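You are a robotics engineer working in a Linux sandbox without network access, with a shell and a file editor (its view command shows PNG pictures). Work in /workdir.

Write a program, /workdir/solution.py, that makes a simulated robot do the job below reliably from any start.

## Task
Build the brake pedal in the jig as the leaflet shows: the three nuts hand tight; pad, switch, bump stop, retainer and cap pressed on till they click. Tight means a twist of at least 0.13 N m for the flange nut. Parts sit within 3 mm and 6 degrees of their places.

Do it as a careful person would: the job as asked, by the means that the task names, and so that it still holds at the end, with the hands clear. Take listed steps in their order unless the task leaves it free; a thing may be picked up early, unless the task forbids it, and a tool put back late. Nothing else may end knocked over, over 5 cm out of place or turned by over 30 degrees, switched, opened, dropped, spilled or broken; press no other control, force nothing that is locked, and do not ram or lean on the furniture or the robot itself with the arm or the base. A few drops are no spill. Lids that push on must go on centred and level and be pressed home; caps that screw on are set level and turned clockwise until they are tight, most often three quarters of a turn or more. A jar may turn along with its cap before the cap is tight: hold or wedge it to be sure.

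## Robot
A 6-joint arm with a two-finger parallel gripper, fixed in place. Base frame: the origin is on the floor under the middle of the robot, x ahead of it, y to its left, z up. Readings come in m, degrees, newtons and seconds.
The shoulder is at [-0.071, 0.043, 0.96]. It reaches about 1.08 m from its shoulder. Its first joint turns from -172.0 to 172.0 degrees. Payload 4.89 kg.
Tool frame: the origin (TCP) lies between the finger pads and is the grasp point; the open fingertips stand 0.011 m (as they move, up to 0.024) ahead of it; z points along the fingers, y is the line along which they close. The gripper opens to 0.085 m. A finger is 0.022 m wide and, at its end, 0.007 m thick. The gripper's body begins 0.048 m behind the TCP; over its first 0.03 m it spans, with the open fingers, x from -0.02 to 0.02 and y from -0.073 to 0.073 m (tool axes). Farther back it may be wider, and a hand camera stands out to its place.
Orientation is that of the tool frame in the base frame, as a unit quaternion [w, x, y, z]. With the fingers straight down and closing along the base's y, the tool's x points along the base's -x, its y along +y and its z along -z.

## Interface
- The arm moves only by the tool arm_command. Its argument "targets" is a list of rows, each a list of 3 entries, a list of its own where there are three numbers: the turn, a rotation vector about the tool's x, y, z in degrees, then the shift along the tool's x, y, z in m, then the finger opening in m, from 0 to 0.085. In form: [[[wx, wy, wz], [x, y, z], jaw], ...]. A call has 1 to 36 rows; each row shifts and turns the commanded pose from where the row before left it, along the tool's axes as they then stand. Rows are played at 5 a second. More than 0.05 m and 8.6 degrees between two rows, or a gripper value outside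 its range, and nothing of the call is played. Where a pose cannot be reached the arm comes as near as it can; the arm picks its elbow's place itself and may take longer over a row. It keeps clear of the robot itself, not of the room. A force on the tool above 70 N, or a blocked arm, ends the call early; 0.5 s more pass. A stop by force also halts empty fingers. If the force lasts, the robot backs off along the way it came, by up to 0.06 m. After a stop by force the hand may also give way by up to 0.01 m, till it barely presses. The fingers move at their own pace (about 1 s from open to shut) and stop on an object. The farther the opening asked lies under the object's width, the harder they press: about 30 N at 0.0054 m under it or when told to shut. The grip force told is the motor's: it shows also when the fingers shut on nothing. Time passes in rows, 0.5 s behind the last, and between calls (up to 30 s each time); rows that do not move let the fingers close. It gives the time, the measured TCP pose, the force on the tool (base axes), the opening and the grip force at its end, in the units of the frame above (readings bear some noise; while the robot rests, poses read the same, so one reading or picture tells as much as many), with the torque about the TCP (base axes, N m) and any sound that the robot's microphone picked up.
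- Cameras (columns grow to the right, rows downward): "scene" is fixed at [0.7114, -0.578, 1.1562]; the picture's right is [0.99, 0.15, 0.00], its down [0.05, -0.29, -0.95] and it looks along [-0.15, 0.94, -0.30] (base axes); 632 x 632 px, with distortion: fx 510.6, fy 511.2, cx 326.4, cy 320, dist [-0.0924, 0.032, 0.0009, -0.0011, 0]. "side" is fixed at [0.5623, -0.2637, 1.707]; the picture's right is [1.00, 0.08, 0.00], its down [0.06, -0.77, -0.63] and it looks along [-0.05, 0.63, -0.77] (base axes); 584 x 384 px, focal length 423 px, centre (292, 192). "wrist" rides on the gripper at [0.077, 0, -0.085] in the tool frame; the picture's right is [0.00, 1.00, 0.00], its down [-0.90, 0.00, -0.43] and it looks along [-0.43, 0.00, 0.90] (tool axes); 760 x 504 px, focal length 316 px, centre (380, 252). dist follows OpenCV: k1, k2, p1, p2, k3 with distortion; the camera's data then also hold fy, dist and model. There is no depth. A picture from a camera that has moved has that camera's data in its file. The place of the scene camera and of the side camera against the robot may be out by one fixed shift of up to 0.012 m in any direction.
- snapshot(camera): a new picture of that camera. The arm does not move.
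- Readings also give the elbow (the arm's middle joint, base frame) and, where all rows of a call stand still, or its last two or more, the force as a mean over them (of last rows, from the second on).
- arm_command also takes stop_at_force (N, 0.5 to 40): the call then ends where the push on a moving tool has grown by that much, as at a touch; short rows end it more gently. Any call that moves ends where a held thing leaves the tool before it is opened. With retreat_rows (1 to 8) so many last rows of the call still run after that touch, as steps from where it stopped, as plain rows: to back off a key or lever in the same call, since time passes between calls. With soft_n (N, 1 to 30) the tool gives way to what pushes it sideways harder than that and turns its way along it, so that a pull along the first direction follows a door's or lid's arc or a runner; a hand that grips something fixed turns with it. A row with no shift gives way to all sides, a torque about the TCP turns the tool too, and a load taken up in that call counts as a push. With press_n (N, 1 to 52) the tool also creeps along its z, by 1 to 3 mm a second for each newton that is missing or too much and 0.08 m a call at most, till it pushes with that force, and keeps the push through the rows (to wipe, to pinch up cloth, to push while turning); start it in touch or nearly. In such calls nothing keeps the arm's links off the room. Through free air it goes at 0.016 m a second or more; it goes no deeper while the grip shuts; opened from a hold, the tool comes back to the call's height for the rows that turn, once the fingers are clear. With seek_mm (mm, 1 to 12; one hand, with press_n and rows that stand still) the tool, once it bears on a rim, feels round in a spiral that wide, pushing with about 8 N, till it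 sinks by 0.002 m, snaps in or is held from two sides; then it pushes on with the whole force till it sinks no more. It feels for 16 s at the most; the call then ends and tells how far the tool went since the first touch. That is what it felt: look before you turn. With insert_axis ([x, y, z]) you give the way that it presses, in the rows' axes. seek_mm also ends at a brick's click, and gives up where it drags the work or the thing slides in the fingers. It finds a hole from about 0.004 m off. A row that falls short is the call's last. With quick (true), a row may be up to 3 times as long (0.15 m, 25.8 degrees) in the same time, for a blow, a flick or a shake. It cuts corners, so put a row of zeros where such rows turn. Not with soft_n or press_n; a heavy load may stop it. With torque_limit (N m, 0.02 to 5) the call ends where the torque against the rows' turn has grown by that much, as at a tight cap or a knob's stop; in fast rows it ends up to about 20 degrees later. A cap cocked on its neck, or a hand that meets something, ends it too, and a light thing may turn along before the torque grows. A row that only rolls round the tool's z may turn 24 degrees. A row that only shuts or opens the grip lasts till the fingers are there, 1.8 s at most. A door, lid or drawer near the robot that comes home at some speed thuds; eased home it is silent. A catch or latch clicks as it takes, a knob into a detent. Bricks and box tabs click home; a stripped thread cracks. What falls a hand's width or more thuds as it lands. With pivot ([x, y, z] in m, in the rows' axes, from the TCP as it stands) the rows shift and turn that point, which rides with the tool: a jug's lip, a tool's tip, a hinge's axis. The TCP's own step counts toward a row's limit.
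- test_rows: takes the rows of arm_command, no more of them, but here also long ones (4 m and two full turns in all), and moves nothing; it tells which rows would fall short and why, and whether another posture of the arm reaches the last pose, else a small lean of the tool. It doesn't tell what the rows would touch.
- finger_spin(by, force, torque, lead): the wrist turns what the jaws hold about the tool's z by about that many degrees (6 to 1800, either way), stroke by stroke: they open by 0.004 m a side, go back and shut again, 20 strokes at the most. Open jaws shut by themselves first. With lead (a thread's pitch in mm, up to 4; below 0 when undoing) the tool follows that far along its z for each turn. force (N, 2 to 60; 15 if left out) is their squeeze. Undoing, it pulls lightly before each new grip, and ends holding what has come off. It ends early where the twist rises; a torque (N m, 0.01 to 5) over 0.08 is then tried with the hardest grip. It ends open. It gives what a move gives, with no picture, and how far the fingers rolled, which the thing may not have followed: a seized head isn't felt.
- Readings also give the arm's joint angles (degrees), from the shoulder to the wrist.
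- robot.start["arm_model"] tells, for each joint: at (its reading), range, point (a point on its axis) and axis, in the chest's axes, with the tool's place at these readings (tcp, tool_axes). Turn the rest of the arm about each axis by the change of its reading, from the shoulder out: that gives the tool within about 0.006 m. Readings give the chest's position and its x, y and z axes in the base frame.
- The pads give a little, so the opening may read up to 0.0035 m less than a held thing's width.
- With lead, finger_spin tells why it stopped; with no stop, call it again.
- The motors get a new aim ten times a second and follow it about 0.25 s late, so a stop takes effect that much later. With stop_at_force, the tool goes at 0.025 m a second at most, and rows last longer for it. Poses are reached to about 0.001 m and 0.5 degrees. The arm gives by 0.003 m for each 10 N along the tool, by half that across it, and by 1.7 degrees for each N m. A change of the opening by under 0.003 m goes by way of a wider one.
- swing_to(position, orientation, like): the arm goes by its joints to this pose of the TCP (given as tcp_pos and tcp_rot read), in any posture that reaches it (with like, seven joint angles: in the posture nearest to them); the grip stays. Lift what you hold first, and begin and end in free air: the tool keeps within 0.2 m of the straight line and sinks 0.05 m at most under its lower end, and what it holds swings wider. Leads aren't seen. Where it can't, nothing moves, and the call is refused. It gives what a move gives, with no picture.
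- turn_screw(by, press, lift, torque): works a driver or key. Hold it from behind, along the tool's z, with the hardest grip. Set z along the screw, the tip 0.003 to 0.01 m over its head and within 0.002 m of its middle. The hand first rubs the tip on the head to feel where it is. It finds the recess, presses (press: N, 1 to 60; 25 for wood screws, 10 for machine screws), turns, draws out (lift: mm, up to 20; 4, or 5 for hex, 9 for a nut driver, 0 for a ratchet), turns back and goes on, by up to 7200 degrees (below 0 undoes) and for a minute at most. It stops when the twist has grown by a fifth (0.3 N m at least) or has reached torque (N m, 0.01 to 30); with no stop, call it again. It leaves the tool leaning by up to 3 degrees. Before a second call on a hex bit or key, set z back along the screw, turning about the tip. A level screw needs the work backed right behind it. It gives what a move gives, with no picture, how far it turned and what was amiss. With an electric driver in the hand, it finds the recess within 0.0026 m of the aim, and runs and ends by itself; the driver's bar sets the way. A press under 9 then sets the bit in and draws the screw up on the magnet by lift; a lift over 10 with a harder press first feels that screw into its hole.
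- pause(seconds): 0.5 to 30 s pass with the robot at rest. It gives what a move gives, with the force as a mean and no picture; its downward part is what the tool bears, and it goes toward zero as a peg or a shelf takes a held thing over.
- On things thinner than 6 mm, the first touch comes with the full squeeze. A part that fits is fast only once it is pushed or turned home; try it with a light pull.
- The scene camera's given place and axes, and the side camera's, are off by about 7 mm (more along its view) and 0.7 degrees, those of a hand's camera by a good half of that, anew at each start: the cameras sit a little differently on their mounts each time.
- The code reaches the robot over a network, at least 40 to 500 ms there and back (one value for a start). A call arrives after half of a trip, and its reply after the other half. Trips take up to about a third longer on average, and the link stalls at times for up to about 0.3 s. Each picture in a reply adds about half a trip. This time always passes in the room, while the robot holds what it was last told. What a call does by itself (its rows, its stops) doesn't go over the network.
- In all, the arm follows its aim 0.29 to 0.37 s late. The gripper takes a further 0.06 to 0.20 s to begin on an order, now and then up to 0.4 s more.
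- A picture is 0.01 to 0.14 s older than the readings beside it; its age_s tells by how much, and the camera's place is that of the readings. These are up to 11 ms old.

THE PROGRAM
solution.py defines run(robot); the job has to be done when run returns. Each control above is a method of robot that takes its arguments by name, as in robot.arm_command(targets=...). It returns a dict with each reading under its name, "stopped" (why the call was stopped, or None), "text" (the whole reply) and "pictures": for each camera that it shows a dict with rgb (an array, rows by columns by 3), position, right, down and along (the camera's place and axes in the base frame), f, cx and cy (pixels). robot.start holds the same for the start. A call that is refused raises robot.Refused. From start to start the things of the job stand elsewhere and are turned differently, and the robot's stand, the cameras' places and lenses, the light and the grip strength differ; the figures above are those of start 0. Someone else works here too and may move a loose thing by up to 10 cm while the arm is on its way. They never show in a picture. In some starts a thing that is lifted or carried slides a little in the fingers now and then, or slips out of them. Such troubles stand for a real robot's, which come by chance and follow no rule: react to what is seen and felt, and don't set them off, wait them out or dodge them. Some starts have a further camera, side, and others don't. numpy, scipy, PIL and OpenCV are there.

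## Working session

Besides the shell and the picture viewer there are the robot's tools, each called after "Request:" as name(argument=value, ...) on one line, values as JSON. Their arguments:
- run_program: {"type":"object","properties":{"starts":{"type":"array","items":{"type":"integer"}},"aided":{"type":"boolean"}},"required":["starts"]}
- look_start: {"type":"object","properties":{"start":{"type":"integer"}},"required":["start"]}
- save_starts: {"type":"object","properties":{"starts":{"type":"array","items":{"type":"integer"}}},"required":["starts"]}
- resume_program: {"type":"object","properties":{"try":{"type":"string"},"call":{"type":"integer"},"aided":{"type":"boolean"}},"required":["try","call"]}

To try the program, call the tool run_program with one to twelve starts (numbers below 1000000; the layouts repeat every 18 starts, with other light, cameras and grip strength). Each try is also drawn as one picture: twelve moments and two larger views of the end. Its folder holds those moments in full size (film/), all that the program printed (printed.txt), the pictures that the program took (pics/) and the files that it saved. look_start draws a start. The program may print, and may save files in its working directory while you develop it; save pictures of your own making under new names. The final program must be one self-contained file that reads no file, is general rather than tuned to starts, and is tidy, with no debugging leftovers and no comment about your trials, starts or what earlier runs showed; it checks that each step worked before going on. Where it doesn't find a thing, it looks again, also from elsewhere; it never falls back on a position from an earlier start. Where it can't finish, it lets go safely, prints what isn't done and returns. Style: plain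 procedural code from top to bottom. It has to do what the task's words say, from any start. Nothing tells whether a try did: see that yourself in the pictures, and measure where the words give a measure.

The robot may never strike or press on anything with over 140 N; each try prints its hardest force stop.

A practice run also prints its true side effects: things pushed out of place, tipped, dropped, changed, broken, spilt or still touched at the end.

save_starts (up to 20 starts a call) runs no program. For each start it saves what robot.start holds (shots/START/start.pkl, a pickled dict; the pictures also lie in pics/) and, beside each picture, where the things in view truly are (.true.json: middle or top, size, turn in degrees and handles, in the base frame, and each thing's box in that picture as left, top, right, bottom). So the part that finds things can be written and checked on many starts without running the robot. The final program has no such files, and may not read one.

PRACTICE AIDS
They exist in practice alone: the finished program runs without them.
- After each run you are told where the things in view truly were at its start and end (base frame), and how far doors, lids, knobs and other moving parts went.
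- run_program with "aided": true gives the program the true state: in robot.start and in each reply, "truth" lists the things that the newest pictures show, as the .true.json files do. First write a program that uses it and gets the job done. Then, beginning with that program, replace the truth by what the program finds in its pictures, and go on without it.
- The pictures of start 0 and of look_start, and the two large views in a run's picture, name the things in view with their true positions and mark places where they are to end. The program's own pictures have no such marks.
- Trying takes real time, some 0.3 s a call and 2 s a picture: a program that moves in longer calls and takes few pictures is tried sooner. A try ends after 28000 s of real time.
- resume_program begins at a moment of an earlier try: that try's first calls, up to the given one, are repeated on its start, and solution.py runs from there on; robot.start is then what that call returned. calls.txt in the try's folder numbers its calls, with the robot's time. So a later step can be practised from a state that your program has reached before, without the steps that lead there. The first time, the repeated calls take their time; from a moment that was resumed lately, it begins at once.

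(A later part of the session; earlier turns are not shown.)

```bash
cd /workdir/dev; cat p08_handle.py p09_survey.py
```

```text
# ---------------------------------------------------------------- taking hold of a part

ALL_ROUND = range(0, 180, 10)
STEEP, ANY_LEAN = (0, 10, -10), range(-48, 49, 6)
LEANS = {"housing": ANY_LEAN, "washer": [0], "nut": [0], "rod": [10]}    # for fitting a part, if not STEEP

# Ways to hold each kind, best first: x, y, height of the fingertips, width, and the lines along which they may close.
GRIPS = {
    "housing": [(25, 64.65, 30, 6.7, [90]), (*PIVOT, 62.5, 9.6, range(10, 90, 10)),
                (*LEFT_STUD, 50, 9.6, (150, 160, 170, 180)), (*RIGHT_STUD, 50, 9.6, (0, 10, 20, 30))],
    "washer": [(0, 0, -1.8, 25.8, ALL_ROUND)],
    "lower bush": [(0, 0, 6, 18, ALL_ROUND)],
    "bump stop": [(0, 0, 10, 15.9, ALL_ROUND)],
    "switch": [(0, 0, 10, 20, [0])],
    "arm": [(115.8, 0.55, 4, 24, [90.5])],
    "upper bush": [(0, 0, 11, 26, ALL_ROUND)],
    "rod": [(0, 0, 1.5, 19.6, (150, 165, 180, 195)), (0, 42, 1.5, 8, [0])],
    "sleeve": [(0, 0, 2.5, 17.9, ALL_ROUND)],
    "retainer": [(0, 0, 2, 17.9, ALL_ROUND)],
    "spacer": [(0, 0, 38, 16.8, ALL_ROUND)],
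    "spring": [(0, 0, 2.5, 23, [158]), (0, 0, 3.5, 23, ALL_ROUND)],
    "cover": [(24, 39.25, 7, 12, [90])],
    "nut": [(0, 0, 3, 16.7, (0, 60, 120))],
    "pad": [(0, 0.4, 22, 68, [0]), (0, 0.4, 28, 16.5, [90])],
    "cap": [(0, 0, 2, 16, ALL_ROUND)],
}


def make_grip(tool, width, cost, under=4.5, shut=0.0, rest=np.eye(4)):
    """tool: its pose in the part's frame; under: how much less than the width the opening may read;
    shut: the opening asked for; rest: how the part is turned when it is put aside."""
    return SimpleNamespace(tool=tool, width=width, cost=cost, under=under, shut=shut, rest=rest)


def hand_at(point, heading, lean, flip, along, depth, width):
    """The tool pose that leans back towards the heading and has the point between its pads, so far from their middle
    and their tips. A flip of 180 puts the camera on the low side."""
    return (pose(*point, heading) @ twist([0, 0, 0, 0, lean, 0]) @ pose(yaw=flip) @ DOWN
            @ pose(along, 0, depth - tip_reach(width)))


def plain_grips(name, leans):
    """Grips for an upright part. A leaning hand holds it near the low corner of its pads."""
    for rank, (x, y, z, width, lines) in enumerate(GRIPS[name]):
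        for line, lean, flip in product(lines, leans, (0, 180)):
            sine = np.sin(np.radians(lean))
            along = 11 * sine / (0.15 + abs(sine))
            point = (x, y, z + (11 - abs(along)) * abs(sine))
            tool = hand_at(point, line - 90, lean, flip, -along if flip else along, 0, width)
            yield make_grip(tool, width, 4 * rank + 0.3 * abs(lean))


def slanted_grips(part):
    """Grips for a part that lies aslant: with the hand as slanted as the part, or closing level on its edges."""
    for grip in plain_grips(part.name, STEEP):
        yield grip
        tool = part.frame @ grip.tool
        axis = np.cross([0, 0, 1], tool[:3, 1])
        turn = np.degrees(np.arcsin(tool[2, 1])) * axis / np.linalg.norm(axis)
        level = turned_about(apply(tool, [0, 0, tip_reach(grip.width) - 9]), turn) @ tool
        for rise in (0, 1, 2, 3, 4.5):
            yield make_grip(inv(part.frame) @ pose(z=rise) @ level, grip.width, grip.cost + 3 + rise)


def pinches(part):
    """Grips for a washer with no room under it: the fingertips are too round for its edge, but their corners hold it
    if they close gently."""
    for heading in range(0, 360, 10):
        if abs((part.frame @ pose(yaw=heading))[2, 1]) < 0.05:
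            yield make_grip(hand_at((0, 0, 2.2), heading, 40, 0, 10.4, 2, 25.8), 25.8, 0, shut=23.2)
            yield make_grip(hand_at((0, 0, 2.2), heading, 36, 180, -10.4, 2, 25.8), 25.8, 2, shut=23.2)


def righting_grips(part):
    """Grips for a part that has tipped over. The hand leans towards its top and ends leaning the other way, which
    gives it up to a quarter turn; where there is no room for that, it only moves the part."""
    sort, tilt = KINDS[part.name], tilt_of(part.frame)
    point = apply(part.frame, [0, 0, sort.height * (0.3 if tilt > 135 else 0.7)])
    if tilt > 135:
        headings = yaw_of(part.frame) + 90 + np.arange(0, 360, 180 if sort.period == 360 else 30)
    else:
        headings = [np.degrees(np.arctan2(part.frame[1, 2], part.frame[0, 2]))]
    ways = [(54, 0, 92), (38, 180, 92)] + [(lean, flip, 0) for lean in (0, -20, 20, -40) for flip in (0, 180)]
    for heading in headings:
        across = apply(pose(yaw=heading), [0, 1, 0])
        width = np.ptp(apply(part.frame, sort.points) @ across)
        for lean, flip, turn in ways:
            rest = twist([0, 0, 0, *(-min(turn, tilt) * across)]) @ part.frame
            for along, depth in product(range(-8, 9, 2), (3.5, 6, 9)):
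                tool = inv(part.frame) @ hand_at(point, heading, lean, flip, along, depth, width)
                corners = apply(rest @ tool, [(x, 0, tip_reach(width)) for x in (-11, 11)])
                fall = max(0, apply(rest, sort.points)[:, 2].min() - corners[:, 2].min())
                cost = fall - 0.2 * depth + 0.1 * abs(along) + (0 if turn else 25 + 0.1 * abs(lean))
                yield make_grip(tool, width, cost, under=11, rest=rest)


def goals_like(name, goal):
    """All poses in which the part is as good as at the goal."""
    return [goal @ pose(yaw=yaw) for yaw in np.arange(0, 360, KINDS[name].period or 7.5)]


def within_reach(rig, tool, hanging):
    """Whether the arm gets to this pose from above, with something hanging so far below the TCP."""
    high = pose(z=max(0, rig.jig[2, 3] + CLEAR_HEIGHT + hanging - tool[2, 3])) @ tool
    return reachable(tool) and reachable(high)


def best_placing(rig, room, grip, goals, drop):
    """Of the part's goals, the one with the most room for the hand that holds it so: its worth, and that goal."""
    hand = np.vstack([hand_points(grip.width), hand_points(grip.width + 6)])
    best = (0, None)
    for goal in goals:
        tool = pose(z=drop) @ goal @ grip.tool
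        if within_reach(rig, tool, grip.tool[2, 3]):
            margin = clearance(room, tool, hand)
            worth = margin and margin + 1 - abs(arm_posture(tool)[1]) / 180
            best = max(best, (worth, goal), key=lambda entry: entry[0])
    return best


def choose_grip(rig, part, grips, goal=None, drop=0):
    """The grip with the most room where the part lies, and at its goal if that is given; None if there is none.
    Grips like those that failed on this part count for less."""
    here = surroundings(rig, part.frame[:3, 3], part, with_part=tilt_of(part.frame) < 5)
    there = None if goal is None else surroundings(rig, goal[:3, 3], part)
    hands, placings = {}, {}
    best, best_worth = None, -np.inf
    for grip in grips:
        tool = part.frame @ grip.tool
        if not within_reach(rig, tool, tool[2, 3] - rig.jig[2, 3]):
            continue
        cost = grip.cost + abs(arm_posture(tool)[1]) / 180
        cost += sum(max(0, 5 - turn_between(tool, failed) / 15) for failed in part.failed)
        for spare in (7,) if grip.shut else (12, 7):
            if (grip.width, spare) not in hands:
                hands[grip.width, spare] = np.vstack([hand_points(grip.width + more) for more in (3.5, spare)])
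            margin = clearance(here, tool, hands[grip.width, spare])
            if margin and there:
                key = (grip.cost, *grip.tool[2].round(2), yaw_of(grip.tool) if KINDS[part.name].period == 360 else 0)
                if key not in placings:
                    placings[key] = best_placing(rig, there, grip, goals_like(part.name, goal), drop)[0]
                margin = min(margin, 2 * placings[key])
            worth = min(margin, 5) + 0.1 * margin + 0.3 * spare - cost
            if margin and worth > best_worth:
                best, best_worth = SimpleNamespace(**vars(grip), opening=grip.width + spare, margin=margin), worth
    return best


def lower_to(rig, tool, force=6.0, pace=3.0):
    """Moves slowly to the pose, stopping at a touch; gives how far above it the tool ended."""
    count = int(np.linalg.norm(tool[:3, 3] - rig.tool[:3, 3]) / pace) + 1
    change = untwist(inv(rig.tool) @ tool)
    rig.stopped = play(rig, [rig.tool @ twist(change * (k + 1) / count) for k in range(count)], stop_at_force=force)
    return rig.tool[2, 3] - tool[2, 3]


def check_part(rig, part, views):
    """Refines the part's pose from new views; False if it is no longer there."""
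    sort, others = KINDS[part.name], things(rig, part)
    may_turn = sort.period or part.name != "washer" and 1 < tilt_of(part.frame) < 179
    frame = scan(views[0], sort.solids, part.frame, 8, (-4, -2, 0, 2, 4) if may_turn else (0,), others, sort.middle)
    frame = fit(views, sort.solids, frame, (*LEVEL[:5], 10 if may_turn else 0), others,
                about=pose(*middle_of(part.name, frame)))
    if likeness(views, part.name, frame, others) < 0.3:
        return False
    part.frame = frame
    return True


def drawn_back(tool, height):
    """The tool pose, raised by this much in the plane of its pads."""
    up = [0, 0, 1] - tool[2, 1] * tool[:3, 1]
    return pose(*height * up / up[2]) @ tool


def grasp(rig, part, grip):
    """Takes the part with this grip after a last look at it; False if it has moved or was missed."""
    tool = part.frame @ grip.tool
    lowest = apply(tool, hand_points(grip.opening))[:, 2].min()
    rise = max(apply(part.frame, KINDS[part.name].points)[:, 2].max() + 18 - lowest, 32)
    rig.jaw = min(grip.opening, OPEN)
    travel(rig, drawn_back(tool, rise))
    settle(rig, drawn_back(tool, rise), 1.0)
    if not check_part(rig, part, [look(rig)]) or gap(part.frame @ grip.tool, tool) > max(3, grip.margin):
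        return False
    tool = part.frame @ grip.tool
    if grip.shut:
        settle(rig, pose(z=8) @ tool, 0.4)
        reached = lower_to(rig, pose(z=-2.5) @ tool, 2.0, 1.0) < 3.5
    else:
        settle(rig, drawn_back(tool, rise), 1.0)
        reached = lower_to(rig, tool) < 2.5 or not rig.stopped
        if reached:
            settle(rig, tool, 0.8)
    if reached:
        set_jaw(rig, grip.shut)
    if not (reached and -grip.under < rig.width - grip.width < 2 and rig.reply["grip_force"] > 1.5):
        say('not held', reached, rig.width, rig.reply["grip_force"])
        set_jaw(rig, grip.opening)
        move(rig, drawn_back(rig.tool, rise))
        return False
    off = untwist(inv(rig.tool) @ tool)
    rig.carried, rig.held, rig.grip = part, twist(off * [1, 0, 1, 0, 1, 0]) @ inv(grip.tool), grip
    part.frame = None
    return True


def let_go(rig):
    rig.carried = None
    set_jaw(rig, rig.grip.width + 6)


def lift(rig):
    """Goes straight up, gently at first, till the hand and its load are above everything."""
    top = raised(rig, rig.tool, moving_points(rig))
    move(rig, pose(z=min(20, top[2, 3] - rig.tool[2, 3])) @ rig.tool, step=10)
    move(rig, top, step=30)


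def bench_places(rig, room):
    """Poses for the carried part on the bench, those with the most room round it and well within reach first."""
    sort = KINDS[rig.carried.name]
    lying = pose(*-middle_of(rig.carried.name, rig.grip.rest)) @ rig.grip.rest
    outline = apply(lying, sort.points)
    lowest = min(outline[:, 2].min(), apply(lying @ inv(rig.held), hand_points(rig.width))[:, 2].min())
    covered = np.vstack([share * outline[::7] for share in np.arange(0, 1.01, 0.125)])
    free = cv2.distanceTransform((room.tops[0] < rig.jig[2, 3] + 1).astype(np.uint8), cv2.DIST_L2, 5)
    offers = []
    for x, y, yaw in product(range(-280, 500, 20), range(-170, 240, 20), range(0, 360, 30)):
        middle = rig.jig @ pose(x, y, -lowest, yaw)
        columns, rows = np.clip(apply(middle, covered)[:, :2] - room.corner, 0, MAP_SIZE - 1).astype(int).T
        space = min(free[rows, columns].min(), apply(pose(y=y, yaw=yaw), covered)[:, 1].min() - BENCH_FRONT)
        radius = gap(middle, pose(*SHOULDER))
        if space > 5 and 400 < radius < 820:
            offers.append((min(space, 60) - 0.05 * max(0, radius - 600) - 0.01 * gap(middle, rig.tool), middle @ lying))
    return [place for _, place in sorted(offers, key=lambda offer: -offer[0])]


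def bar_places(rig):
    """Free poses for a washer on the bars of the rack, with the fingers on either side of the bar."""
    rack, turn = named(rig, "rack").frame, yaw_of(inv(rig.held))
    places = [rack @ pose(x, y, BAR_TOP, yaw - turn) for y in (0, 8, -8) for x in BARS for yaw in (90, 270, 60, 240)]
    return [place for place in places if all(gap(place, other) > 30 for solids, other in things(rig) if solids is WASHER)]


def put_aside(rig):
    """Puts the carried part down by feel where it can be taken afresh."""
    part = rig.carried
    room, hand = surroundings(rig, apply(rig.jig, [115, 0, 0]), part), hand_points(rig.grip.width + 8)
    for place in (bar_places(rig) if part.name == "washer" else []) + bench_places(rig, room):
        tool = place @ inv(rig.held)
        if within_reach(rig, tool, tool[2, 3] - rig.jig[2, 3]) and clearance(room, pose(z=1.5) @ tool, hand) >= 3:
            break
    else:
        raise Trouble(f"there is no room to put the {part.name} down")
    say('aside', rel(rig, place))
    travel(rig, pose(z=25) @ tool)
    settle(rig, pose(z=25) @ tool, 1.0)
    lower_to(rig, pose(z=5) @ tool)
    if not rig.stopped:
        lower_to(rig, pose(z=0 if rig.grip.shut else -6) @ tool, 3.0, 1.0)
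    let_go(rig)
    part.seen = middle_of(part.name, place)
    part.frame = place if np.array_equal(rig.grip.rest, np.eye(4)) else None
    lift(rig)


# ---------------------------------------------------------------- the survey

def feel_bench(rig):
    """The bench's height, from a touch of the shut fingers on the jig's plate."""
    rig.jaw = 0.0
    plate = rig.jig @ pose(205, 15, 12 + tip_reach(0), 90) @ DOWN
    move(rig, pose(z=110) @ plate, pose(z=8) @ plate)
    lower_to(rig, pose(z=-6) @ plate, 4.0)
    height = rig.tool[2, 3] - tip_reach(0) - 12
    touched = rig.stopped
    rig.jaw = OPEN
    move(rig, pose(z=110) @ plate)
    if not touched:
        raise Trouble("the jig's plate was not felt")
    return height


def find_leaflet(rig, views):
    """The pose of the leaflet that stands behind the jig."""
    frame = scan(views[0], LEAFLET, rig.jig @ pose(115, 230, 0), 160, range(-16, 17, 2))
    frame = scan(views[0], LEAFLET, frame, 20, (-1, 0, 1))
    return fit(views, LEAFLET, frame, LEVEL, blurs=(4, 2.5, 1.5))


def survey(rig):
    """Views of the whole bench, each place from at least two sides. Every other survey is made from other stations."""
    if rig.surveys % 2:
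        stations = [(x, 30, 0) for x in (-300, -110, 80, 270, 460, 640)]
        stations += [(x, y, 90) for y, xs in ((170, (600, 330, 0, -290)), (-80, (-290, 0, 300, 570))) for x in xs]
    else:
        stations = [(x, y, 90) for y, xs in ((140, (-200, 150, 500)), (-110, (500, 150, -200))) for x in xs]
        stations += [(x, 30, 180) for x in (-280, -50, 180, 410, 620)]
    rig.surveys += 1
    rig.jaw = OPEN
    views = []
    for x, y, yaw in stations:
        travel(rig, looking_at(apply(rig.jig, [x, y, 0]), yaw_of(rig.jig) + yaw, 335))
        views.append(look(rig))
    return views


def close_views(rig, point, distance, yaws, slant=0):
    """Views of a point with the hand turned to each yaw and leaned towards the camera's side by the slant, or as
    nearly so as room and reach allow."""
    room, hand = surroundings(rig, point, None), hand_points(OPEN)
    rig.jaw = OPEN
    views = []
    for yaw in yaws:
        tools = (looking_at(point, yaw + turn, distance + more, apply(pose(yaw=yaw + turn), [0, -slant, 0])[:2])
                 for more in range(0, 250, 30) for turn in (0, 15, -15, 30, -30))
        tool = next((tool for tool in tools if within_reach(rig, tool, 25) and clearance(room, pose(z=-10) @ tool, hand) > 5),
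                    None)
        if tool is not None:
            travel(rig, tool)
            views.append(look(rig))
    return views or [look(rig)]


def views_round(rig, point, distance, slant=0):
    return close_views(rig, point, distance, np.degrees(to_polar(pose(*point) @ DOWN)[1]) + np.array([-100, 0, 100]), slant)


def lost(rig):
    return [part for part in rig.parts if part.frame is None]


def find_washers(rig):
    """Finds washers in the rack: on a bar, leaning against one or lying between them."""
    rack = named(rig, "rack")
    if rack.frame is None:
        return
    views = close_views(rig, rack.frame[:3, 3], 200, yaw_of(rig.jig) + np.array([180, 90, 0]))
    if not check_part(rig, rack, views):
        rack.seen, rack.frame = rack.frame[:3, 3], None
        return
    starts = [(pose(x, 0, BAR_TOP), 5) for x in BARS] + [(pose(z=RACK_FLOOR), 13)]
    for tilt in np.r_[-35:-22:3, 23:36:3]:
        sine, cosine = np.sin(np.radians(tilt)), np.cos(np.radians(tilt))
        out = np.sign(tilt) * (4 + ((BAR_TOP - RACK_FLOOR) / abs(sine) - 12.9) * cosine)
        starts += [(twist([x + out, 0, RACK_FLOOR + 12.9 * abs(sine), 0, tilt, 0]), 1.5) for x in BARS]
    others, offers = things(rig), []
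    for start, play_room in starts:
        for y in (-12, 0, 12):
            frame = scan(views[0], WASHER, rack.frame @ pose(y=y) @ start, max(8, play_room))
            frame = fit(views, WASHER, frame, LEVEL[:5] + (0,), others)
            if abs((inv(rack.frame) @ frame)[0, 3] - start[0, 3]) < play_room:
                offers.append((agreement(views, WASHER, frame, others)[0], frame))
    for score, frame in sorted(offers, key=lambda offer: -offer[0]):
        waiting = [part for part in lost(rig) if part.name == "washer"]
        if score > 0.4 and waiting and all(gap(frame, other) > 18 for solids, other in things(rig) if solids is WASHER):
            say('washer', untwist(inv(rack.frame) @ frame), score)
            waiting[0].frame = frame


def flat_tops(rig):
    """The plates on which a fallen part can lie, lowest first, each as (solid, pose)."""
    plates = [part for name in ("housing", "cover") for part in rig.parts if part.name == name and part.frame is not None]
    return [(JIG[0], rig.jig)] + [(KINDS[part.name].solids[0], part.frame) for part in plates]


def levels_at(rig, point, radius):
    """The heights of the bench and of the plates that lie within the radius of a point."""
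    levels = [rig.jig[2, 3]]
    for solid, frame in flat_tops(rig):
        inside = cv2.pointPolygonTest(solid.outline.astype(np.float32), apply(inv(frame), [*point[:2], frame[2, 3]])[:2], True)
        if inside > -radius:
            levels = levels[:0 if inside > radius + 10 else None] + [frame[2, 3] + solid.high[2]]
    return levels


def strange_spots(rig, views, size):
    """The places where the views show most edges that no known thing explains, within patches of this size."""
    x, y = MAP_CELLS
    heights, plates = np.zeros(x.shape, np.float32), flat_tops(rig)
    for solid, frame in plates:
        corners = apply(inv(rig.jig) @ frame, np.c_[solid.outline, np.full(len(solid.outline), solid.high[2])])
        cv2.fillPoly(heights, [np.round((corners[:, :2] - [x.min(), y.min()]) / CELL).astype(np.int32)], corners[0, 2])
    grid = apply(rig.jig, np.dstack([x, y, heights + 4]))
    others = [([solid for solid in solids if not any(solid is plate for plate, _ in plates)], frame)
              for solids, frame in things(rig)]
    masks = [silhouette(view, others) for view in views]
    for view, mask in zip(views, masks):
        for solid, frame in plates:
            for column, row in np.round(seen_edges(view, [solid], frame)[1]).astype(int):
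                mask[row, column] = 1
    marks = [np.clip(view.strength / (2 * view.grain) - 1, 0, 1).astype(np.float32) for view in views]
    seen, votes = poll(views, grid, masks, marks)
    density = ndimage.gaussian_filter(votes / np.maximum(seen, 2) * (y > BENCH_FRONT), size / CELL / 2)
    peaks = (density == ndimage.maximum_filter(density, int(size / CELL) + 1)) & (density > 0.01)
    return grid[peaks][np.argsort(-density[peaks])]


def lying_at(rig, name, views, point, radius, others):
    """The best of all the ways in which a part can lie near this point, and how well it fits."""
    offers = [match(views, name, rest, (*point[:2], level), radius, others)
              for level in levels_at(rig, point, 0.5 * radius) for rest in KINDS[name].rests]
    return max(offers, key=lambda offer: offer[1])


def comb(rig, part, views):
    """The poses at which the views may show the part, lying anyhow, the likeliest first."""
    span, others, offers = KINDS[part.name].span, things(rig), []
    for spot in strange_spots(rig, views, max(span, 14))[:30]:
        best = views_of(views, spot + np.c_[circle(0, 0, span, 8), np.zeros(8)], 3)
        if len(best) > 1:
            offers.append(lying_at(rig, part.name, best, spot, 10 + 0.6 * span, others))
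            if offers[-1][1] > 0.5:
                break
    return [(frame, score) for frame, score in sorted(offers, key=lambda offer: -offer[1])[:3] if score > 0.18]


def prepare(rig):
    """Finds the jig, the leaflet and the parts."""
    rig.jig, overview = find_jig(rig)
    views = calibrate(rig)
    rig.leaflet = find_leaflet(rig, [overview])
    views += survey(rig)
    rig.leaflet = fit(views, LEAFLET, rig.leaflet, LEVEL, blurs=(4, 2.5, 1.5))
    rig.parts = [SimpleNamespace(name=name, frame=None, seen=None, fitted=False, failed=[])
                 for name in KINDS for _ in range(KINDS[name].count)]
    identify(rig, views, [part for part in rig.parts if part.name != "washer"])
    find_washers(rig)
```

```bash
cd /workdir/dev; cat p10_insert.py p11_build.py t_dev.py t_c.py build.py
```

```text
# ---------------------------------------------------------------- putting a part in its place

def step(name, base, place, gates, finish="rest", drop=0):
    """place: in the base part's frame; gates: the heights above it at which the part must find its way onto
    something; drop: how high it is let go, where the hand cannot follow it."""
    return SimpleNamespace(name=name, base=base, place=pose(*place), gates=gates, finish=finish, drop=drop)


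STEPS = [
    step("housing", "jig", (0, 0, RAIL_TOP), (11,)),
    step("washer", "housing", (*PIVOT, 6), (85, 55.5), drop=20),
    step("lower bush", "housing", (*PIVOT, 8), (83, 53.5), drop=8),
    step("bump stop", "housing", (*PEG, 6), (15,), "click"),
    step("switch", "housing", (*BLADE, 6), (14,), "click"),
    step("arm", "housing", (*PIVOT, 12), (79, 21, 11)),
    step("upper bush", "housing", (*PIVOT, 26), (65, 35.5), drop=2),
    step("rod", "arm", (*ARM_PIN, 17), (31, 20)),
    step("sleeve", "housing", (*PIVOT, 42), (49, 19.5)),
    step("retainer", "arm", (*ARM_PIN, 27), (10,), "click"),
    step("spacer", "housing", (*LEFT_STUD, 6), (76,)),
    step("spacer", "housing", (*RIGHT_STUD, 6), (76,)),
    step("spring", "housing", (*PIVOT, 42, 1.0), (49, 15)),
    step("washer", "housing", (*PIVOT, 57), (34, 4.5), drop=2),
    step("cover", "housing", (*PIVOT, 61), (30, 21)),
    step("nut", "housing", (*LEFT_STUD, 67), (15,), "screw"),
    step("nut", "housing", (*RIGHT_STUD, 67), (15,), "screw"),
    step("nut", "housing", (*PIVOT, 67), (24,), "screw"),
    step("pad", "arm", (246.7, -44, 0), (46,), "click"),
    step("cap", "housing", (*PIVOT, 82), (9,), "click"),
]


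def place_of(rig, job):
    return (rig.jig if job.base == "jig" else named(rig, job.base).frame) @ job.place


def assembly(rig):
    """The jig with all that is fitted in it, as one model in the base frame."""
    members = [(KINDS[part.name].solids, part.frame) for part in rig.parts if part.fitted]
    return [SimpleNamespace(**{**vars(solid), "at": frame @ solid.at, "centre": apply(frame, solid.centre)})
            for solids, frame in [(JIG, rig.jig), *members] for solid in solids]


def pose_in_hand(rig, view, others):
    """Where a view shows the carried part, which may have slid or turned in the fingers, and how clearly."""
    solids = KINDS[rig.carried.name].solids
    pads = view.tool @ pose(z=tip_reach(rig.grip.width) - 6)

    def trial(start, handicap):
        frame = fit([view], solids, start, (1, 0.3, 1.0 if handicap else 0.6, 1, 2, 2), others, pads)
        return frame, agreement([view], solids, frame, others)[0] - handicap

    def slid(frame, lengths):
        return [trial(pose(z=-length) @ frame, 0.05) for length in lengths]

    def swung(frame, turns):
        return [trial(pads @ twist([0, 0, 0, *turn]) @ inv(pads) @ frame, 0.05) for turn in turns]

    expected = view.tool @ rig.held
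    offers = [trial(expected, 0)] + slid(expected, (2.5, 5, 7.5, 10, 13, 16))
    if max(score for _, score in offers) < 0.55:
        turns = np.array([(0, 4, 0), (0, 9, 0), (0, 0, 4), (9, 0, 0), (17, 0, 0)])
        offers += swung(expected, np.vstack([turns, -turns]))
    for _ in range(3):
        frame, score = max(offers, key=lambda offer: offer[1])
        if score < 0.6:
            offers += slid(frame, (-3, 0, 3)) + swung(frame, 3 * np.vstack([np.eye(3), -np.eye(3)]))
        if max(score for _, score in offers) < score + 0.02:
            break
    return max(offers, key=lambda offer: offer[1])


def sight(rig, job, goal):
    """Looks at the carried part over its goal: corrects how it is held and gives the goal as it is seen.
    Gives None if the part sits too badly in the fingers for this step."""
    view, solids, built = look(rig), KINDS[rig.carried.name].solids, [(assembly(rig), np.eye(4))]
    frame, score = pose_in_hand(rig, view, built)
    slid = apply(inv(view.tool), frame[:3, 3])[2] - inv(rig.grip.tool)[2, 3]
    say('  held moved', untwist(inv(view.tool) @ frame @ inv(rig.held)), (score, slid))
    if score < 0.47:
        return None
    rig.held = inv(view.tool) @ frame
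    if slid > 3 and job.finish != "rest":
        return None
    shift = fit([view], *built[0], (1, 1, 0.1, 0.02, 0.02, 0.2), [(solids, frame)], pose(*goal[:3, 3]))
    if job.base == "arm":
        arm = named(rig, "arm")
        others = [(thing, shift @ at) for thing, at in things(rig, arm)] + [(solids, frame)]
        seen = fit([view], ARM, shift @ arm.frame, (0.3, 0.3, 0.05, 0.02, 0.02, 1.5), others)
        say('  arm moved', untwist(inv(shift @ arm.frame) @ seen), agreement([view], ARM, seen, others))
        shift, arm.frame = seen @ inv(arm.frame), inv(shift) @ seen
    say('  goal moved', untwist(pose(*-goal[:3, 3]) @ shift @ pose(*goal[:3, 3])))
    return shift @ goal


def hold_over(rig, goal, height, within=0.4):
    settle(rig, pose(z=height) @ goal @ inv(rig.held), within, rig.held[:3, 3])


def offset_from(rig, goal):
    """How the carried part stands against the goal: its shift and its turn about the upright."""
    frame = rig.tool @ rig.held
    return np.r_[frame[:3, 3] - goal[:3, 3], wrap(yaw_of(frame) - yaw_of(goal))]


def bring_over(rig, job):
    """Carries the part to just above its place; gives the pose in which it is to end, or None if it cannot go on."""
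    goal = place_of(rig, job)
    room = surroundings(rig, goal[:3, 3], rig.carried)
    held = SimpleNamespace(tool=inv(rig.held), width=rig.grip.width)
    worth, goal = best_placing(rig, room, held, goals_like(job.name, goal), job.drop)
    if goal is None:
        return None
    say('placing', worth, rel(rig, goal))
    tool = pose(z=job.gates[0] + 8) @ goal @ inv(rig.held)
    travel(rig, pose(z=14) @ tool)
    lower_to(rig, tool, 5.0, 4.0)
    if rig.stopped:
        move(rig, pose(z=6) @ rig.tool)
    return sight(rig, job, goal)


def next_aim(goal, misses, lever):
    """The pose near the goal at which the opening most likely lies, after these misses."""
    x, y, yaw = np.mgrid[-3:3.1:0.2, -3:3.1:0.2, -1.5:1.6:0.25]
    chance = np.exp(-0.5 * ((x ** 2 + y ** 2) / 0.8 ** 2 + (yaw / 0.5) ** 2))
    for miss in misses:
        apart = (x - miss[0]) ** 2 + (y - miss[1]) ** 2 + (lever * np.radians(yaw - miss[3])) ** 2
        chance *= 1 - 0.8 * np.exp(-0.5 * apart / 0.55 ** 2)
    best = np.unravel_index(chance.argmax(), chance.shape)
    return pose(x[best], y[best]) @ goal @ pose(yaw=yaw[best])


def sink(rig, aim, height, pace, force=5.0):
    """Lowers the carried part, giving way to what pushes it sideways, till it is at this height or bears."""
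    for _ in range(4):
        lower_to(rig, pose(z=height) @ aim @ inv(rig.held), force, pace)
        pushed = np.hypot(*rig.force[:2]) > 3
        if pushed:
            move(rig, pose(*0.13 * rig.force[:2]) @ rig.tool)
            aim = pose(*offset_from(rig, aim)[:2]) @ aim
        if not (rig.stopped and pushed):
            break
    return aim


def press(rig, force, rows=3, **options):
    """Pushes straight down with this force."""
    play(rig, [rig.tool] * rows, press_n=force, insert_axis=(-rig.tool[2, :3]).tolist(), **options)


def pass_gate(rig, job, goal, gate):
    """Works the part past a height at which it may meet a rim; gives the aim with which it passed, or None."""
    aim, misses = goal, []
    if offset_from(rig, goal)[2] < gate - 3.5:
        return aim
    if offset_from(rig, goal)[2] > gate + 8:
        aim = sink(rig, aim, gate + 3, 2.5)
    height = min(gate + 2.5, offset_from(rig, goal)[2]) if not rig.stopped else offset_from(rig, goal)[2] + 1.5
    for attempt in range(9):
        hold_over(rig, aim, height)
        aim = sink(rig, aim, max(gate - 4.5, job.drop), 1.0)
        offset = offset_from(rig, goal)
        say('  gate', gate, offset, bool(rig.stopped))
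        if not rig.stopped or offset[2] < gate - 3.5:
            return aim
        if attempt % 3 == 1:
            press(rig, 6, seek_mm=2.5)
            say('  seek', offset_from(rig, goal))
            if offset_from(rig, goal)[2] < min(gate - 3.5, offset[2] - 2.5):
                return pose(*offset_from(rig, aim)[:2]) @ aim
        misses.append(offset)
        aim, height = next_aim(goal, misses, 60 if job.name in ("housing", "cover", "pad") else 0), offset[2] + 1.8
    return None


def feed(rig, job, goal):
    """Lowers the carried part through its gates onto its seat."""
    rig.stopped = None
    for gate in job.gates:
        goal = pass_gate(rig, job, goal, gate)
        if goal is None:
            return False
    if job.finish != "screw" and offset_from(rig, goal)[2] > job.drop + 7:
        goal = sink(rig, goal, job.drop or 4, 2.5)
    if job.drop:
        return True
    sink(rig, goal, -4, 1.0)
    if job.finish == "rest" and offset_from(rig, goal)[2] > 1.5:
        press(rig, 8, 5)
    say('  fed', offset_from(rig, goal), rig.force)
    return job.finish != "rest" or offset_from(rig, goal)[2] < 2.5


# ---------------------------------------------------------------- the steps

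def face_pad(rig, pad):
    """Tells the pad's front from its back by the ribs; False if the pad is gone."""
    views = close_views(rig, pad.frame[:3, 3], 190, yaw_of(pad.frame) + np.array([90, 270]), 22)
    if not check_part(rig, pad, views):
        return False
    eyes = [apply(inv(pad.frame), view.camera[:3, 3]) for view in views]
    slant, view = max(zip([y / z for _, y, z in eyes], views), key=lambda entry: abs(entry[0]))
    x, z = np.meshgrid(np.arange(-19, 19.1, 0.5), np.arange(14, 34, 2))
    face = apply(pad.frame, np.dstack([x, np.full_like(x, 8 * np.sign(slant)), z]))
    steps = np.diff(sample(view.image, project(view, face)).mean((0, 2)))
    ribs = abs(np.mean(steps * np.exp(2j * np.pi * x[0, 1:] / RIB_PITCH)))
    say('pad ribs', slant, ribs)
    if (ribs > 0.25) == (slant > 0):
        pad.frame = pad.frame @ pose(0, 0.8, 0, 180)
    return True


def next_part(rig, job):
    """The loose part for this step that lies nearest to its place, after a search if one has gone missing."""
    parts = [part for part in rig.parts if part.name == job.name and not part.fitted]
    missing = [part for part in parts if part.frame is None]
    if missing:
        look_again(rig, missing[0])
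    known = [part for part in parts if part.frame is not None]
    if not known:
        raise Trouble(f"the {job.name} was not found")
    return min(known, key=lambda part: gap(part.frame, place_of(rig, job)))


def plan_grip(rig, job, part):
    """A grip for the part, and whether it suits the part's place. If not, it serves to put the part aside."""
    tilt = tilt_of(part.frame)
    if tilt < 5 or tilt < 35 and part.name != "washer":
        grips = plain_grips(part.name, LEANS.get(part.name, STEEP)) if tilt < 5 else slanted_grips(part)
        grip = choose_grip(rig, part, grips, place_of(rig, job), job.drop)
        if grip:
            return grip, True
    grips = pinches(part) if part.name == "washer" else plain_grips(part.name, ANY_LEAN) if tilt < 35 else righting_grips(part)
    return choose_grip(rig, part, grips), False


def fetch(rig, job):
    """Picks up a part in a grip that suits its place. One that lies awkwardly is first put where it lies better."""
    for _ in range(10):
        part = next_part(rig, job)
        part.seen = middle_of(part.name, part.frame)
        say('part at', rel(rig, part.frame), tilt_of(part.frame))
        if part.name == "pad" and tilt_of(part.frame) < 15 and not face_pad(rig, part):
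            part.frame = None
            continue
        grip, suits = plan_grip(rig, job, part)
        if grip is None:
            say('NO GRIP')
            part.frame = None
            continue
        say('grip', suits, {a: b for a, b in vars(grip).items() if a not in ('tool', 'rest')}, yaw_of(grip.tool), tilt_of(part.frame @ grip.tool @ DOWN))
        if not grasp(rig, part, grip):
            say('MISSED')
            part.failed.append(part.frame @ grip.tool)
            part.frame = None
            continue
        say('held', rig.width, rig.reply['grip_force'])
        lift(rig)
        if suits:
            return part
        put_aside(rig)
    raise Trouble(f"the {job.name} could not be picked up")


def insert(rig, job):
    """Brings the carried part into its place and gives its pose there; None if it had to be put aside."""
    for _ in range(3):
        goal = bring_over(rig, job)
        if goal is not None and feed(rig, job, goal):
            return goal
        say('FEED FAILED')
        lift(rig)
        if goal is None:
            break
    part = rig.carried
    put_aside(rig)
    part.frame = None
    return None


def clicked(rig):
    return [sound for sound in rig.heard if sound in ("snap", "pop")][-1:] == ["snap"]


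def press_on_top(rig, part, goal):
    """Presses on the top of a part with the shut fingers till it clicks."""
    top = goal @ pose(0, 0, KINDS[part.name].height + tip_reach(0))
    room, hand = surroundings(rig, top[:3, 3], part), hand_points(0)
    tools = [top @ pose(yaw=yaw) @ DOWN for yaw in range(0, 360, 15)]
    tool = max(tools, key=lambda tool: reachable(tool) * (2 + clearance(room, tool, hand) - abs(arm_posture(tool)[1]) / 180))
    rig.jaw = 0.0
    travel(rig, pose(z=22) @ tool)
    settle(rig, pose(z=22) @ tool, 1.0)
    lower_to(rig, pose(z=-4) @ tool, 5.0, 1.5)
    for force in (20, 35, 50):
        if rig.stopped and not clicked(rig):
            press(rig, force, 6)
    say('top press', rig.tool[2, 3] - tool[2, 3], rig.heard)
    lift(rig)


def click_home(rig, part, goal):
    """Presses the carried part on, in the grip and if need be from above; tells whether it clicked."""
    for force in (12, 17, 22):
        if not clicked(rig):
            press(rig, force, 5)
            say('pressed', force, offset_from(rig, goal), rig.heard)
    let_go(rig)
    lift(rig)
    if not clicked(rig):
        press_on_top(rig, part, goal)
    return clicked(rig)


def tighten(rig, goal):
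    """Spins the nut down its thread; tells whether it came tight on its seat."""
    rig.carried = None
    for _ in range(9):
        stopped = take_reading(rig, rig.robot.finger_spin(by=1800, lead=1.5, torque=0.25))["stopped"]
        say('spun', offset_from(rig, goal), stopped)
        if stopped:
            break
    tight = "torque" in str(stopped) and offset_from(rig, goal)[2] < 5.5
    rig.jaw = rig.width
    lift(rig)
    return tight


def in_place(rig, part, goal):
    """Whether the part shows at its goal: from where the hand is, or else from round about."""
    solids, others = KINDS[part.name].solids, things(rig, part)

    def shows(views):
        seen = fit(views, solids, goal, (1, 1, 1, 1, 1, 2), others)
        say('IN PLACE', part.name, untwist(inv(goal) @ seen), agreement(views, solids, seen, others))
        return np.linalg.norm(seen[:3, 3] - goal[:3, 3]) < 3 and agreement(views, solids, seen, others)[0] > 0.3

    return shows([look(rig)]) or shows(views_round(rig, middle_of(part.name, goal), 190))


def do_step(rig, job):
    """Does one step of the leaflet, beginning anew if the part slips away or does not end in its place."""
    for _ in range(5):
        try:
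            part = fetch(rig, job)
            rig.heard = []
            goal = insert(rig, job)
            if goal is None:
                continue
            if job.finish == "click":
                fast = click_home(rig, part, goal)
            elif job.finish == "screw":
                fast = tighten(rig, goal)
            else:
                fast = True
                let_go(rig)
                lift(rig)
        except Slipped:
            say('SLIPPED', rel(rig, rig.tool))
            rig.carried.seen = (rig.tool @ rig.held)[:3, 3]
            let_go(rig)
            lift(rig)
            checkpoint(rig, f'slip{NCALL[0]}')
            continue
        part.frame = place_of(rig, job) if job.base == "arm" else goal
        if in_place(rig, part, goal):
            if not fast:
                raise Trouble(f"the {job.name} is in its place but not fast")
            part.fitted = True
            return
        part.frame = None
    raise Trouble(f"the {job.name} could not be fitted")


def withdraw(rig):
    """Puts down what the hand still holds and takes the hand well clear of the work."""
    lift(rig)
    if rig.carried:
        put_aside(rig)
    polar = to_polar(rig.tool)
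    move(rig, pose(z=40) @ rig.tool, from_polar([480, polar[1], 1120, 0, 0, polar[5]]))
import pickle,time,os,base64,traceback,zlib
np.set_printoptions(suppress=True,linewidth=200,precision=2)
TRUTH=[None];LOGF=open('log.txt','w');NCALL=[0];NV=[0];T0=time.time()
def say(*a):
    LOGF.write(f'[{NCALL[0]} {time.time()-T0:.0f}s] '+' '.join(str(np.round(x,2)) if isinstance(x,(float,np.ndarray,np.floating)) else str(x) for x in a)+'\n');LOGF.flush()
class Spy:
    def __init__(s,robot): s._r=robot;s.start=robot.start;s.Refused=robot.Refused
    def __getattr__(s,n):
        f=getattr(s._r,n)
        def g(**k):
            r=f(**k);NCALL[0]+=1
            if n=='snapshot': TRUTH[0]=r.get('truth')
            if n!='snapshot':
                extra={a:b for a,b in r.items() if a not in ('stopped','text','clock','tcp_pos','tcp_rot','wrist_force','ft_torque','grip_width','grip_force','joint angles','elbow','chest position','chest axes','pictures','truth','joints allow a turn about the tool\'s z of')}
                opts={a:b for a,b in k.items() if a!='targets'}
                if r.get('stopped') or extra or opts or VERBOSE: say('  >',n,len(k.get('targets',[])),opts,'p',np.array(r['tcp_pos'])*1000,'F',r['wrist_force'],'T',r['ft_torque'],'w',r['grip_width']*1000,'g',r['grip_force'],(r['stopped'] or '')[:90],{a:b for a,b in extra.items() if not a.startswith('stopped')} or '')
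            return r
        return g
VERBOSE=False
def state(rig): return {k:v for k,v in vars(rig).items() if k not in ('robot','reply')}
_look=look
def look(rig):
    v=_look(rig);NV[0]+=1
    ok,png=cv2.imencode('.png',v.rgb)
    pickle.dump((png,v.tool,v.jaw,v.f,v.centre,state(rig)),open(f'v{NV[0]:03d}.pkl','wb'));pickle.dump(TRUTH[0],open(f't{NV[0]:03d}.pkl','wb'));v.n=NV[0];say('  view',NV[0])
    return v
def checkpoint(rig,name):
    pickle.dump((state(rig),NCALL[0],NV[0]),open(f'cp_{name}.pkl','wb'));say('CHECKPOINT',name,'call',NCALL[0],'clock',rig.reply['clock'])
def dev_rig(robot):
    robot=Spy(robot)
    if 'RESUME' in globals():
        st,NCALL[0],NV[0]=pickle.loads(zlib.decompress(base64.b64decode(RESUME)))
        rig=SimpleNamespace(robot=robot,**st);rig.reply={'clock':0};rig.heard=[]
        rig.__dict__.setdefault('surveys',1)
        for p in rig.parts: p.__dict__.setdefault('failed',[]);p.__dict__.setdefault('seen',None)
        if 'tcp_pos' in robot.start: take_reading(rig,robot.start)
        return rig,True
    return make_rig(robot),False
def rel(rig,frame): return untwist(inv(rig.jig@pose(z=RAIL_TOP))@frame)
def run(robot):
    global VERBOSE
    rig,resumed=dev_rig(robot)
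    try:
        if not resumed:
            prepare(rig)
            say('missing',[p.name for p in rig.parts if p.frame is None])
            checkpoint(rig,'prepared')
        VERBOSE=True
        for k in range(sum(p.fitted for p in rig.parts),LAST):
            say('=== STEP',k,STEPS[k].name)
            do_step(rig,STEPS[k]);checkpoint(rig,f'done{k}')
        withdraw(rig)
        print('ALL DONE')
    except Exception as e:
        say(traceback.format_exc());print('FAILED',sum(p.fitted for p in rig.parts),repr(e)[:150]);look(rig)
LAST=20
import sys,glob,base64,zlib,pickle
# usage: build.py [tail.py ...] [cp file]  -> /workdir/solution.py
src=''.join(open(f).read() for f in sorted(glob.glob('/workdir/dev/p[0-9]*_*.py')))
for t in sys.argv[1:]:
    if t.endswith('.pkl'):
        b=open(t,'rb').read();src+='\nRESUME=%r\n'%base64.b64encode(zlib.compress(b)).decode();print('resume at call',pickle.loads(b)[1])
    else: src+='\n\n'+open('/workdir/dev/'+t).read()
compile(src,'solution.py','exec')
open('/workdir/solution.py','w').write(src)
print(len(src.splitlines()),'lines')
```

```bash
cd /workdir/dev; sed -n '/^def examine/,/^def prepare/p' /tmp/dev_bak6/p09_survey.py; cat drops.py e15.py t_drop.py t_e.py lib.py; nproc
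```

```text
def examine(rig, part):
    """Looks closely at a part that may have tipped over, to tell how it lies."""
    centre = middle_of(part.name, part.frame)
    views, others = views_round(rig, centre, 160, 15), things(rig, part)
    offers = [match(views, part.name, rest, (*centre[:2], rig.jig[2, 3]), 10, others) for rest in KINDS[part.name].rests]
    say('examined', part.name, [(round(tilt_of(f)), round(s, 2)) for f, s in offers])
    frame, score = max(offers, key=lambda offer: offer[1])
    part.frame = frame if score > 0.3 else None


def look_again(rig, part):
    """Looks for a part that is not where it was: round its last place first, then all over the bench."""
    for search in range(3):
        if part.name == "washer":
            find_washers(rig)
        missing = lost(rig)
        if part.frame is None and (search or part.seen is not None):
            views = survey(rig) if search else views_round(rig, np.r_[part.seen[:2], rig.jig[2, 3]], 260)
            identify(rig, views, missing)
        for found in missing:
            if found.frame is not None and len(KINDS[found.name].rests) > 1:
                examine(rig, found)
        if part.frame is not None:
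            return


def prepare(rig):
from lib import *
import re
TN={'housing':'pedal housing','arm':'bare pedal arm','washer':'thrust washer','lower bush':'flanged bush','upper bush':'flanged bush','spacer':'spacer tube','rod':'push rod','sleeve':'spring sleeve','spring':'return spring','cover':'housing cover','pad':'ribbed pad','retainer':'rod retainer','bump stop':'bump stop','switch':'stop lamp switch','cap':'shaft cap','nut':'nut'}
D=[]
for d in sorted(glob.glob('/workdir/runs/033_*')):
    t=open(d+'/log.txt').read()
    for m in re.finditer(r'CHECKPOINT drop(\d+) call (\d+)(?:(?!CHECKPOINT).)*?VIEWS ([a-z ]+) (\d+) (\d+)',t,re.S):
        D.append(SimpleNamespace(run=d.split('/')[-1],k=int(m.group(1)),call=int(m.group(2)),name=m.group(3),ns=list(range(int(m.group(4)),int(m.group(5))+1))))
def truth(d,rig):
    T={}
    for n in d.ns:
        for t in pickle.load(open(f'/workdir/runs/{d.run}/t{n:03d}.pkl','rb')) or []:
            if TN[d.name] in t.get('name',t.get('thing','')): p=np.array(t['centre'])*1000;T[tuple(np.round(p/6))]=np.r_[p,t.get('tilt',0)]
    known=[middle_of(p.name,p.frame) for p in rig.parts if p.frame is not None and TN.get(p.name)==TN[d.name]]
    c=[p for p in T.values() if all(np.linalg.norm(p[:3]-k)>5 for k in known)]
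    seen=[p for p in rig.parts if p.name==d.name and p.frame is None and p.seen is not None][-1].seen
    p=min(c,key=lambda p:np.hypot(*(p[:2]-seen[:2]))) if c else None
    d.tilt=None if p is None else p[3]
    return (None if p is None else p[:3]),seen
if __name__=='__main__':
    print(pickle.load(open(f'/workdir/runs/{D[0].run}/t{D[0].ns[0]:03d}.pkl','rb'))[0])
    ims=[]
    for i,d in sorted(enumerate(D),key=lambda e:e[1].k):
        V=[ldv(d.run,n) for n in d.ns];rig=V[0][1];p,seen=truth(d,rig)
        c=p if p is not None else np.r_[seen[:2],745]
        vs=[v for v,_ in V if in_sight(v,c[None])[0]] or [V[0][0]]
        v=min(vs,key=lambda v:np.linalg.norm(project(v,c)-[380,200]));u=project(v,c)
        s=(0.45 if d.name in('arm','housing') else 0.8 if d.name in('cover','rod','spring') or p is None else 1.6)
        im=cv2.warpAffine(np.clip(v.image*0.5+v.rgb*0.5,0,255).astype(np.uint8),np.array([[s,0,75-u[0]*s],[0,s,75-u[1]*s]]),(150,150),flags=cv2.INTER_CUBIC)
        cv2.putText(im,f'{i} {d.name[:7]}',(2,11),0,0.4,(255,0,0),1,cv2.LINE_AA)
        cv2.putText(im,f'h{seen[2]-740:.0f} '+(f'd{np.hypot(*(p-seen)[:2]):.0f} z{p[2]-740:.0f} t{d.tilt:.0f}' if p is not None else '?'),(2,146),0,0.4,(255,0,0),1,cv2.LINE_AA);ims.append(im)
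    mont(ims,12)
from drops import *
import multiprocessing as mp
def one(i):
    d=D[i];V=[ldv(d.run,n) for n in d.ns];rig=V[0][1];views=[v for v,_ in V];p,seen=truth(d,rig)
    part=[q for q in rig.parts if q.name==d.name and q.frame is None][-1]
    t=time.time();spots=strange_spots(rig,views,max(KINDS[d.name].span,14))
    rank=-1 if p is None or not len(spots) else int(np.argmin(np.hypot(*(spots[:,:2]-p[:2]).T)))
    off=-1 if rank<0 else np.hypot(*(spots[rank,:2]-p[:2]))
    o=comb(rig,part,views)
    def mid(f):
        P=KINDS[d.name].points;return apply(f,(P.min(0)+P.max(0))/2)
    txt=' '.join(f'({s:.2f} t{tilt_of(f):.0f} z{mid(f)[2]-740:.0f} e{-1 if p is None else np.linalg.norm(mid(f)-p):.0f})' for f,s in o)
    ok=p is not None and o and np.linalg.norm(mid(o[0][0])-p)<7
    pickle.dump(o,open(f'/tmp/comb{i}.pkl','wb'))
    return f"{'ok ' if ok else '?? ' if p is None else 'BAD'} {i} {d.name} t{d.tilt} spot {rank}/{len(spots)} {off:.0f} {txt} {time.time()-t:.0f}s"
if __name__=='__main__':
    cv2.setNumThreads(1)
    I=[int(a) for a in sys.argv[1:]] or range(len(D))
    with mp.Pool(2) as P:
        for r in P.imap(one,I): print(r,flush=True)
DROP=[None]
_play=play
def play(rig,frames,**options):
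    if DROP[0] is not None and rig.carried and not options:
        if DROP[0]<len(frames):
            k=DROP[0];DROP[0]=None;frames=frames[:k+2][-36:];k=max(0,len(frames)-2)
            steps=[untwist(inv(a)@b) for a,b in zip([rig.tool,*frames],frames)]
            rows=[[s[3:].tolist(),(s[:3]/1000).tolist(),(rig.jaw if i<k else min(85,rig.grip.width+8))/1000] for i,s in enumerate(steps)]
            take_reading(rig,rig.robot.arm_command(targets=rows));rig.jaw=rig.grip.width+8
            say('DROPPED',rig.carried.name,rel(rig,rig.tool@rig.held))
            raise Slipped('dropped')
        DROP[0]-=len(frames)
    return _play(rig,frames,**options)
def arm_drop(rig,job,rng):
    part=min([p for p in rig.parts if p.name==job.name and not p.fitted and p.frame is not None],key=lambda p:gap(p.frame,place_of(rig,job)),default=None)
    far=gap(part.frame,place_of(rig,job)) if part else 300
    DROP[0]=int(rng.integers(3,10+max(far/35,6)))
_place_of=place_of
def place_of(rig,job):
    if job.base!='jig' and not named(rig,job.base).fitted:
        return rig.jig@pose(z=22+12*(job.base=='arm'))@job.place
    return _place_of(rig,job)
def run(robot):
    global VERBOSE
    rig,resumed=dev_rig(robot)
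    rng=np.random.default_rng(int(abs(sum(robot.start['tcp_pos']))*1e5))
    prepare(rig);checkpoint(rig,'prepared')
    K=int(rng.choice([0,1,1,3,5,6]));print('K',K)
    VERBOSE=True
    try:
        for k in range(K):
            say('=== STEP',k,STEPS[k].name)
            do_step(rig,STEPS[k]);checkpoint(rig,f'done{k}')
    except Exception as e:
        say(traceback.format_exc());print('FAILED',repr(e)[:150]);return
    order=[k for k in [0,5,14,7,12,18,4,10,2,3,15,1,6,9,8,19,11,16] if k>=K][:14]
    for k in order:
        job=STEPS[k];say('=== DROP',k,job.name)
        try:
            parts=[p for p in rig.parts if p.name==job.name and not p.fitted and p.frame is not None]
            if not parts: continue
            part=parts[0];grip,suits=plan_grip(rig,job,part)
            if grip is None or not grasp(rig,part,grip): say('MISSED');continue
            DROP[0]=int(rng.integers(3,10+max(gap(rig.tool,place_of(rig,job))/35,6)))
            lift(rig)
            goal=place_of(rig,job)
            for _ in range(4): travel(rig,leaned_into_reach(pose(z=job.gates[0]+22)@goal@inv(rig.held),goal[:3,3]) if reachable(goal@inv(rig.held)) else pose(*(goal[:2,3]-rig.tool[:2,3]))@rig.tool);DROP[0]=0
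        except Slipped:
            part.seen=(rig.tool@rig.held)[:3,3];DROP[0]=None
            let_go(rig);lift(rig);n=NV[0]
            checkpoint(rig,f'drop{k}')
            try: views_round(rig,np.r_[part.seen[:2],rig.jig[2,3]],260)
            except Exception: say(traceback.format_exc())
            say('VIEWS',job.name,n+1,NV[0])
        except Exception as e:
            say(traceback.format_exc());DROP[0]=None
            if rig.carried: let_go(rig)
            lift(rig)
    print('end')
import glob,pickle,sys,time,json
from PIL import Image
for f in sorted(glob.glob('/workdir/dev/p[0-9][0-9]_*.py')): exec(compile(open(f).read(),f,'exec'))
def mont(ims,cols,out='/workdir/m.png'):
    h=max(i.shape[0] for i in ims);w=max(i.shape[1] for i in ims)
    W=np.zeros((h*((len(ims)+cols-1)//cols),w*cols,3),np.uint8)
    for k,i in enumerate(ims):
        if i.ndim==2: i=np.dstack([i]*3)
        W[(k//cols)*h:(k//cols)*h+i.shape[0],(k%cols)*w:(k%cols)*w+i.shape[1]]=i
    Image.fromarray(W).save(out)
def rpose(r):
    w,x,y,z=r['tcp_rot'];T=np.eye(4);T[:3,:3]=Rotation.from_quat([x,y,z,w]).as_matrix();T[:3,3]=np.array(r['tcp_pos'])*1000;return T
def overlay(v,things,size=400,others=(),pad=16,label=None,full=False):
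    U=[seen_edges(v,s,T,others)[1] for s,T in things];u=np.vstack(U+[np.zeros((0,2))])
    if full or len(u)<3: c=np.array([380,252.]);s=size/760;sz=(size,int(size*504/760))
    else: c=(u.min(0)+u.max(0))/2;s=size/((u.max(0)-u.min(0)).max()+pad);sz=(size,size)
    o=np.array(sz)/2
    im=cv2.warpAffine(np.clip(v.image*0.5+v.rgb*0.5,0,255).astype(np.uint8),np.array([[s,0,o[0]-c[0]*s],[0,s,o[1]-c[1]*s]]),sz,flags=cv2.INTER_CUBIC)
    for q in (u-c)*s+o: cv2.circle(im,tuple(np.round(q*8).astype(int)),5,(255,0,255),-1,cv2.LINE_AA,3)
    if label: cv2.putText(im,label,(3,14),0,0.45,(255,0,0),1,cv2.LINE_AA)
    return im
def ldview(path,mount=None):
    rgb,tool,jaw,f,c=pickle.load(open(path,'rb'))[:5]
    return make_view(dict(rgb=rgb,f=f,cx=c[0],cy=c[1]),tool,CAMERA if mount is None else mount,jaw)
def ldsurvey(d):
    S=pickle.load(open(d+'/survey.pkl','rb'))
    V=[make_view(dict(rgb=l[0],f=l[3],cx=l[4][0],cy=l[4][1]),l[1],S['mount'],l[2]) for l in S['log']]
    return V,S
def ldv(run,n):
    png,tool,jaw,f,c,st=pickle.load(open(f'/workdir/runs/{run}/v{n:03d}.pkl','rb'))
    rig=SimpleNamespace(**st)
    for p in rig.parts: p.__dict__.setdefault('failed',[])
    return make_view(dict(rgb=cv2.imdecode(png,1),f=f,cx=c[0],cy=c[1]),tool,rig.mount,jaw),rig
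def say(*a): print(*a)
def rel(rig,frame): return untwist(inv(rig.jig@pose(z=RAIL_TOP))@frame)
np.set_printoptions(suppress=True,linewidth=200,precision=2)

def ldcp(run,name):
    st,call,n=pickle.load(open(f'/workdir/runs/{run}/cp_{name}.pkl','rb'));rig=SimpleNamespace(**st)
    for p in rig.parts: p.__dict__.setdefault('failed',[])
    return rig,n
2
```

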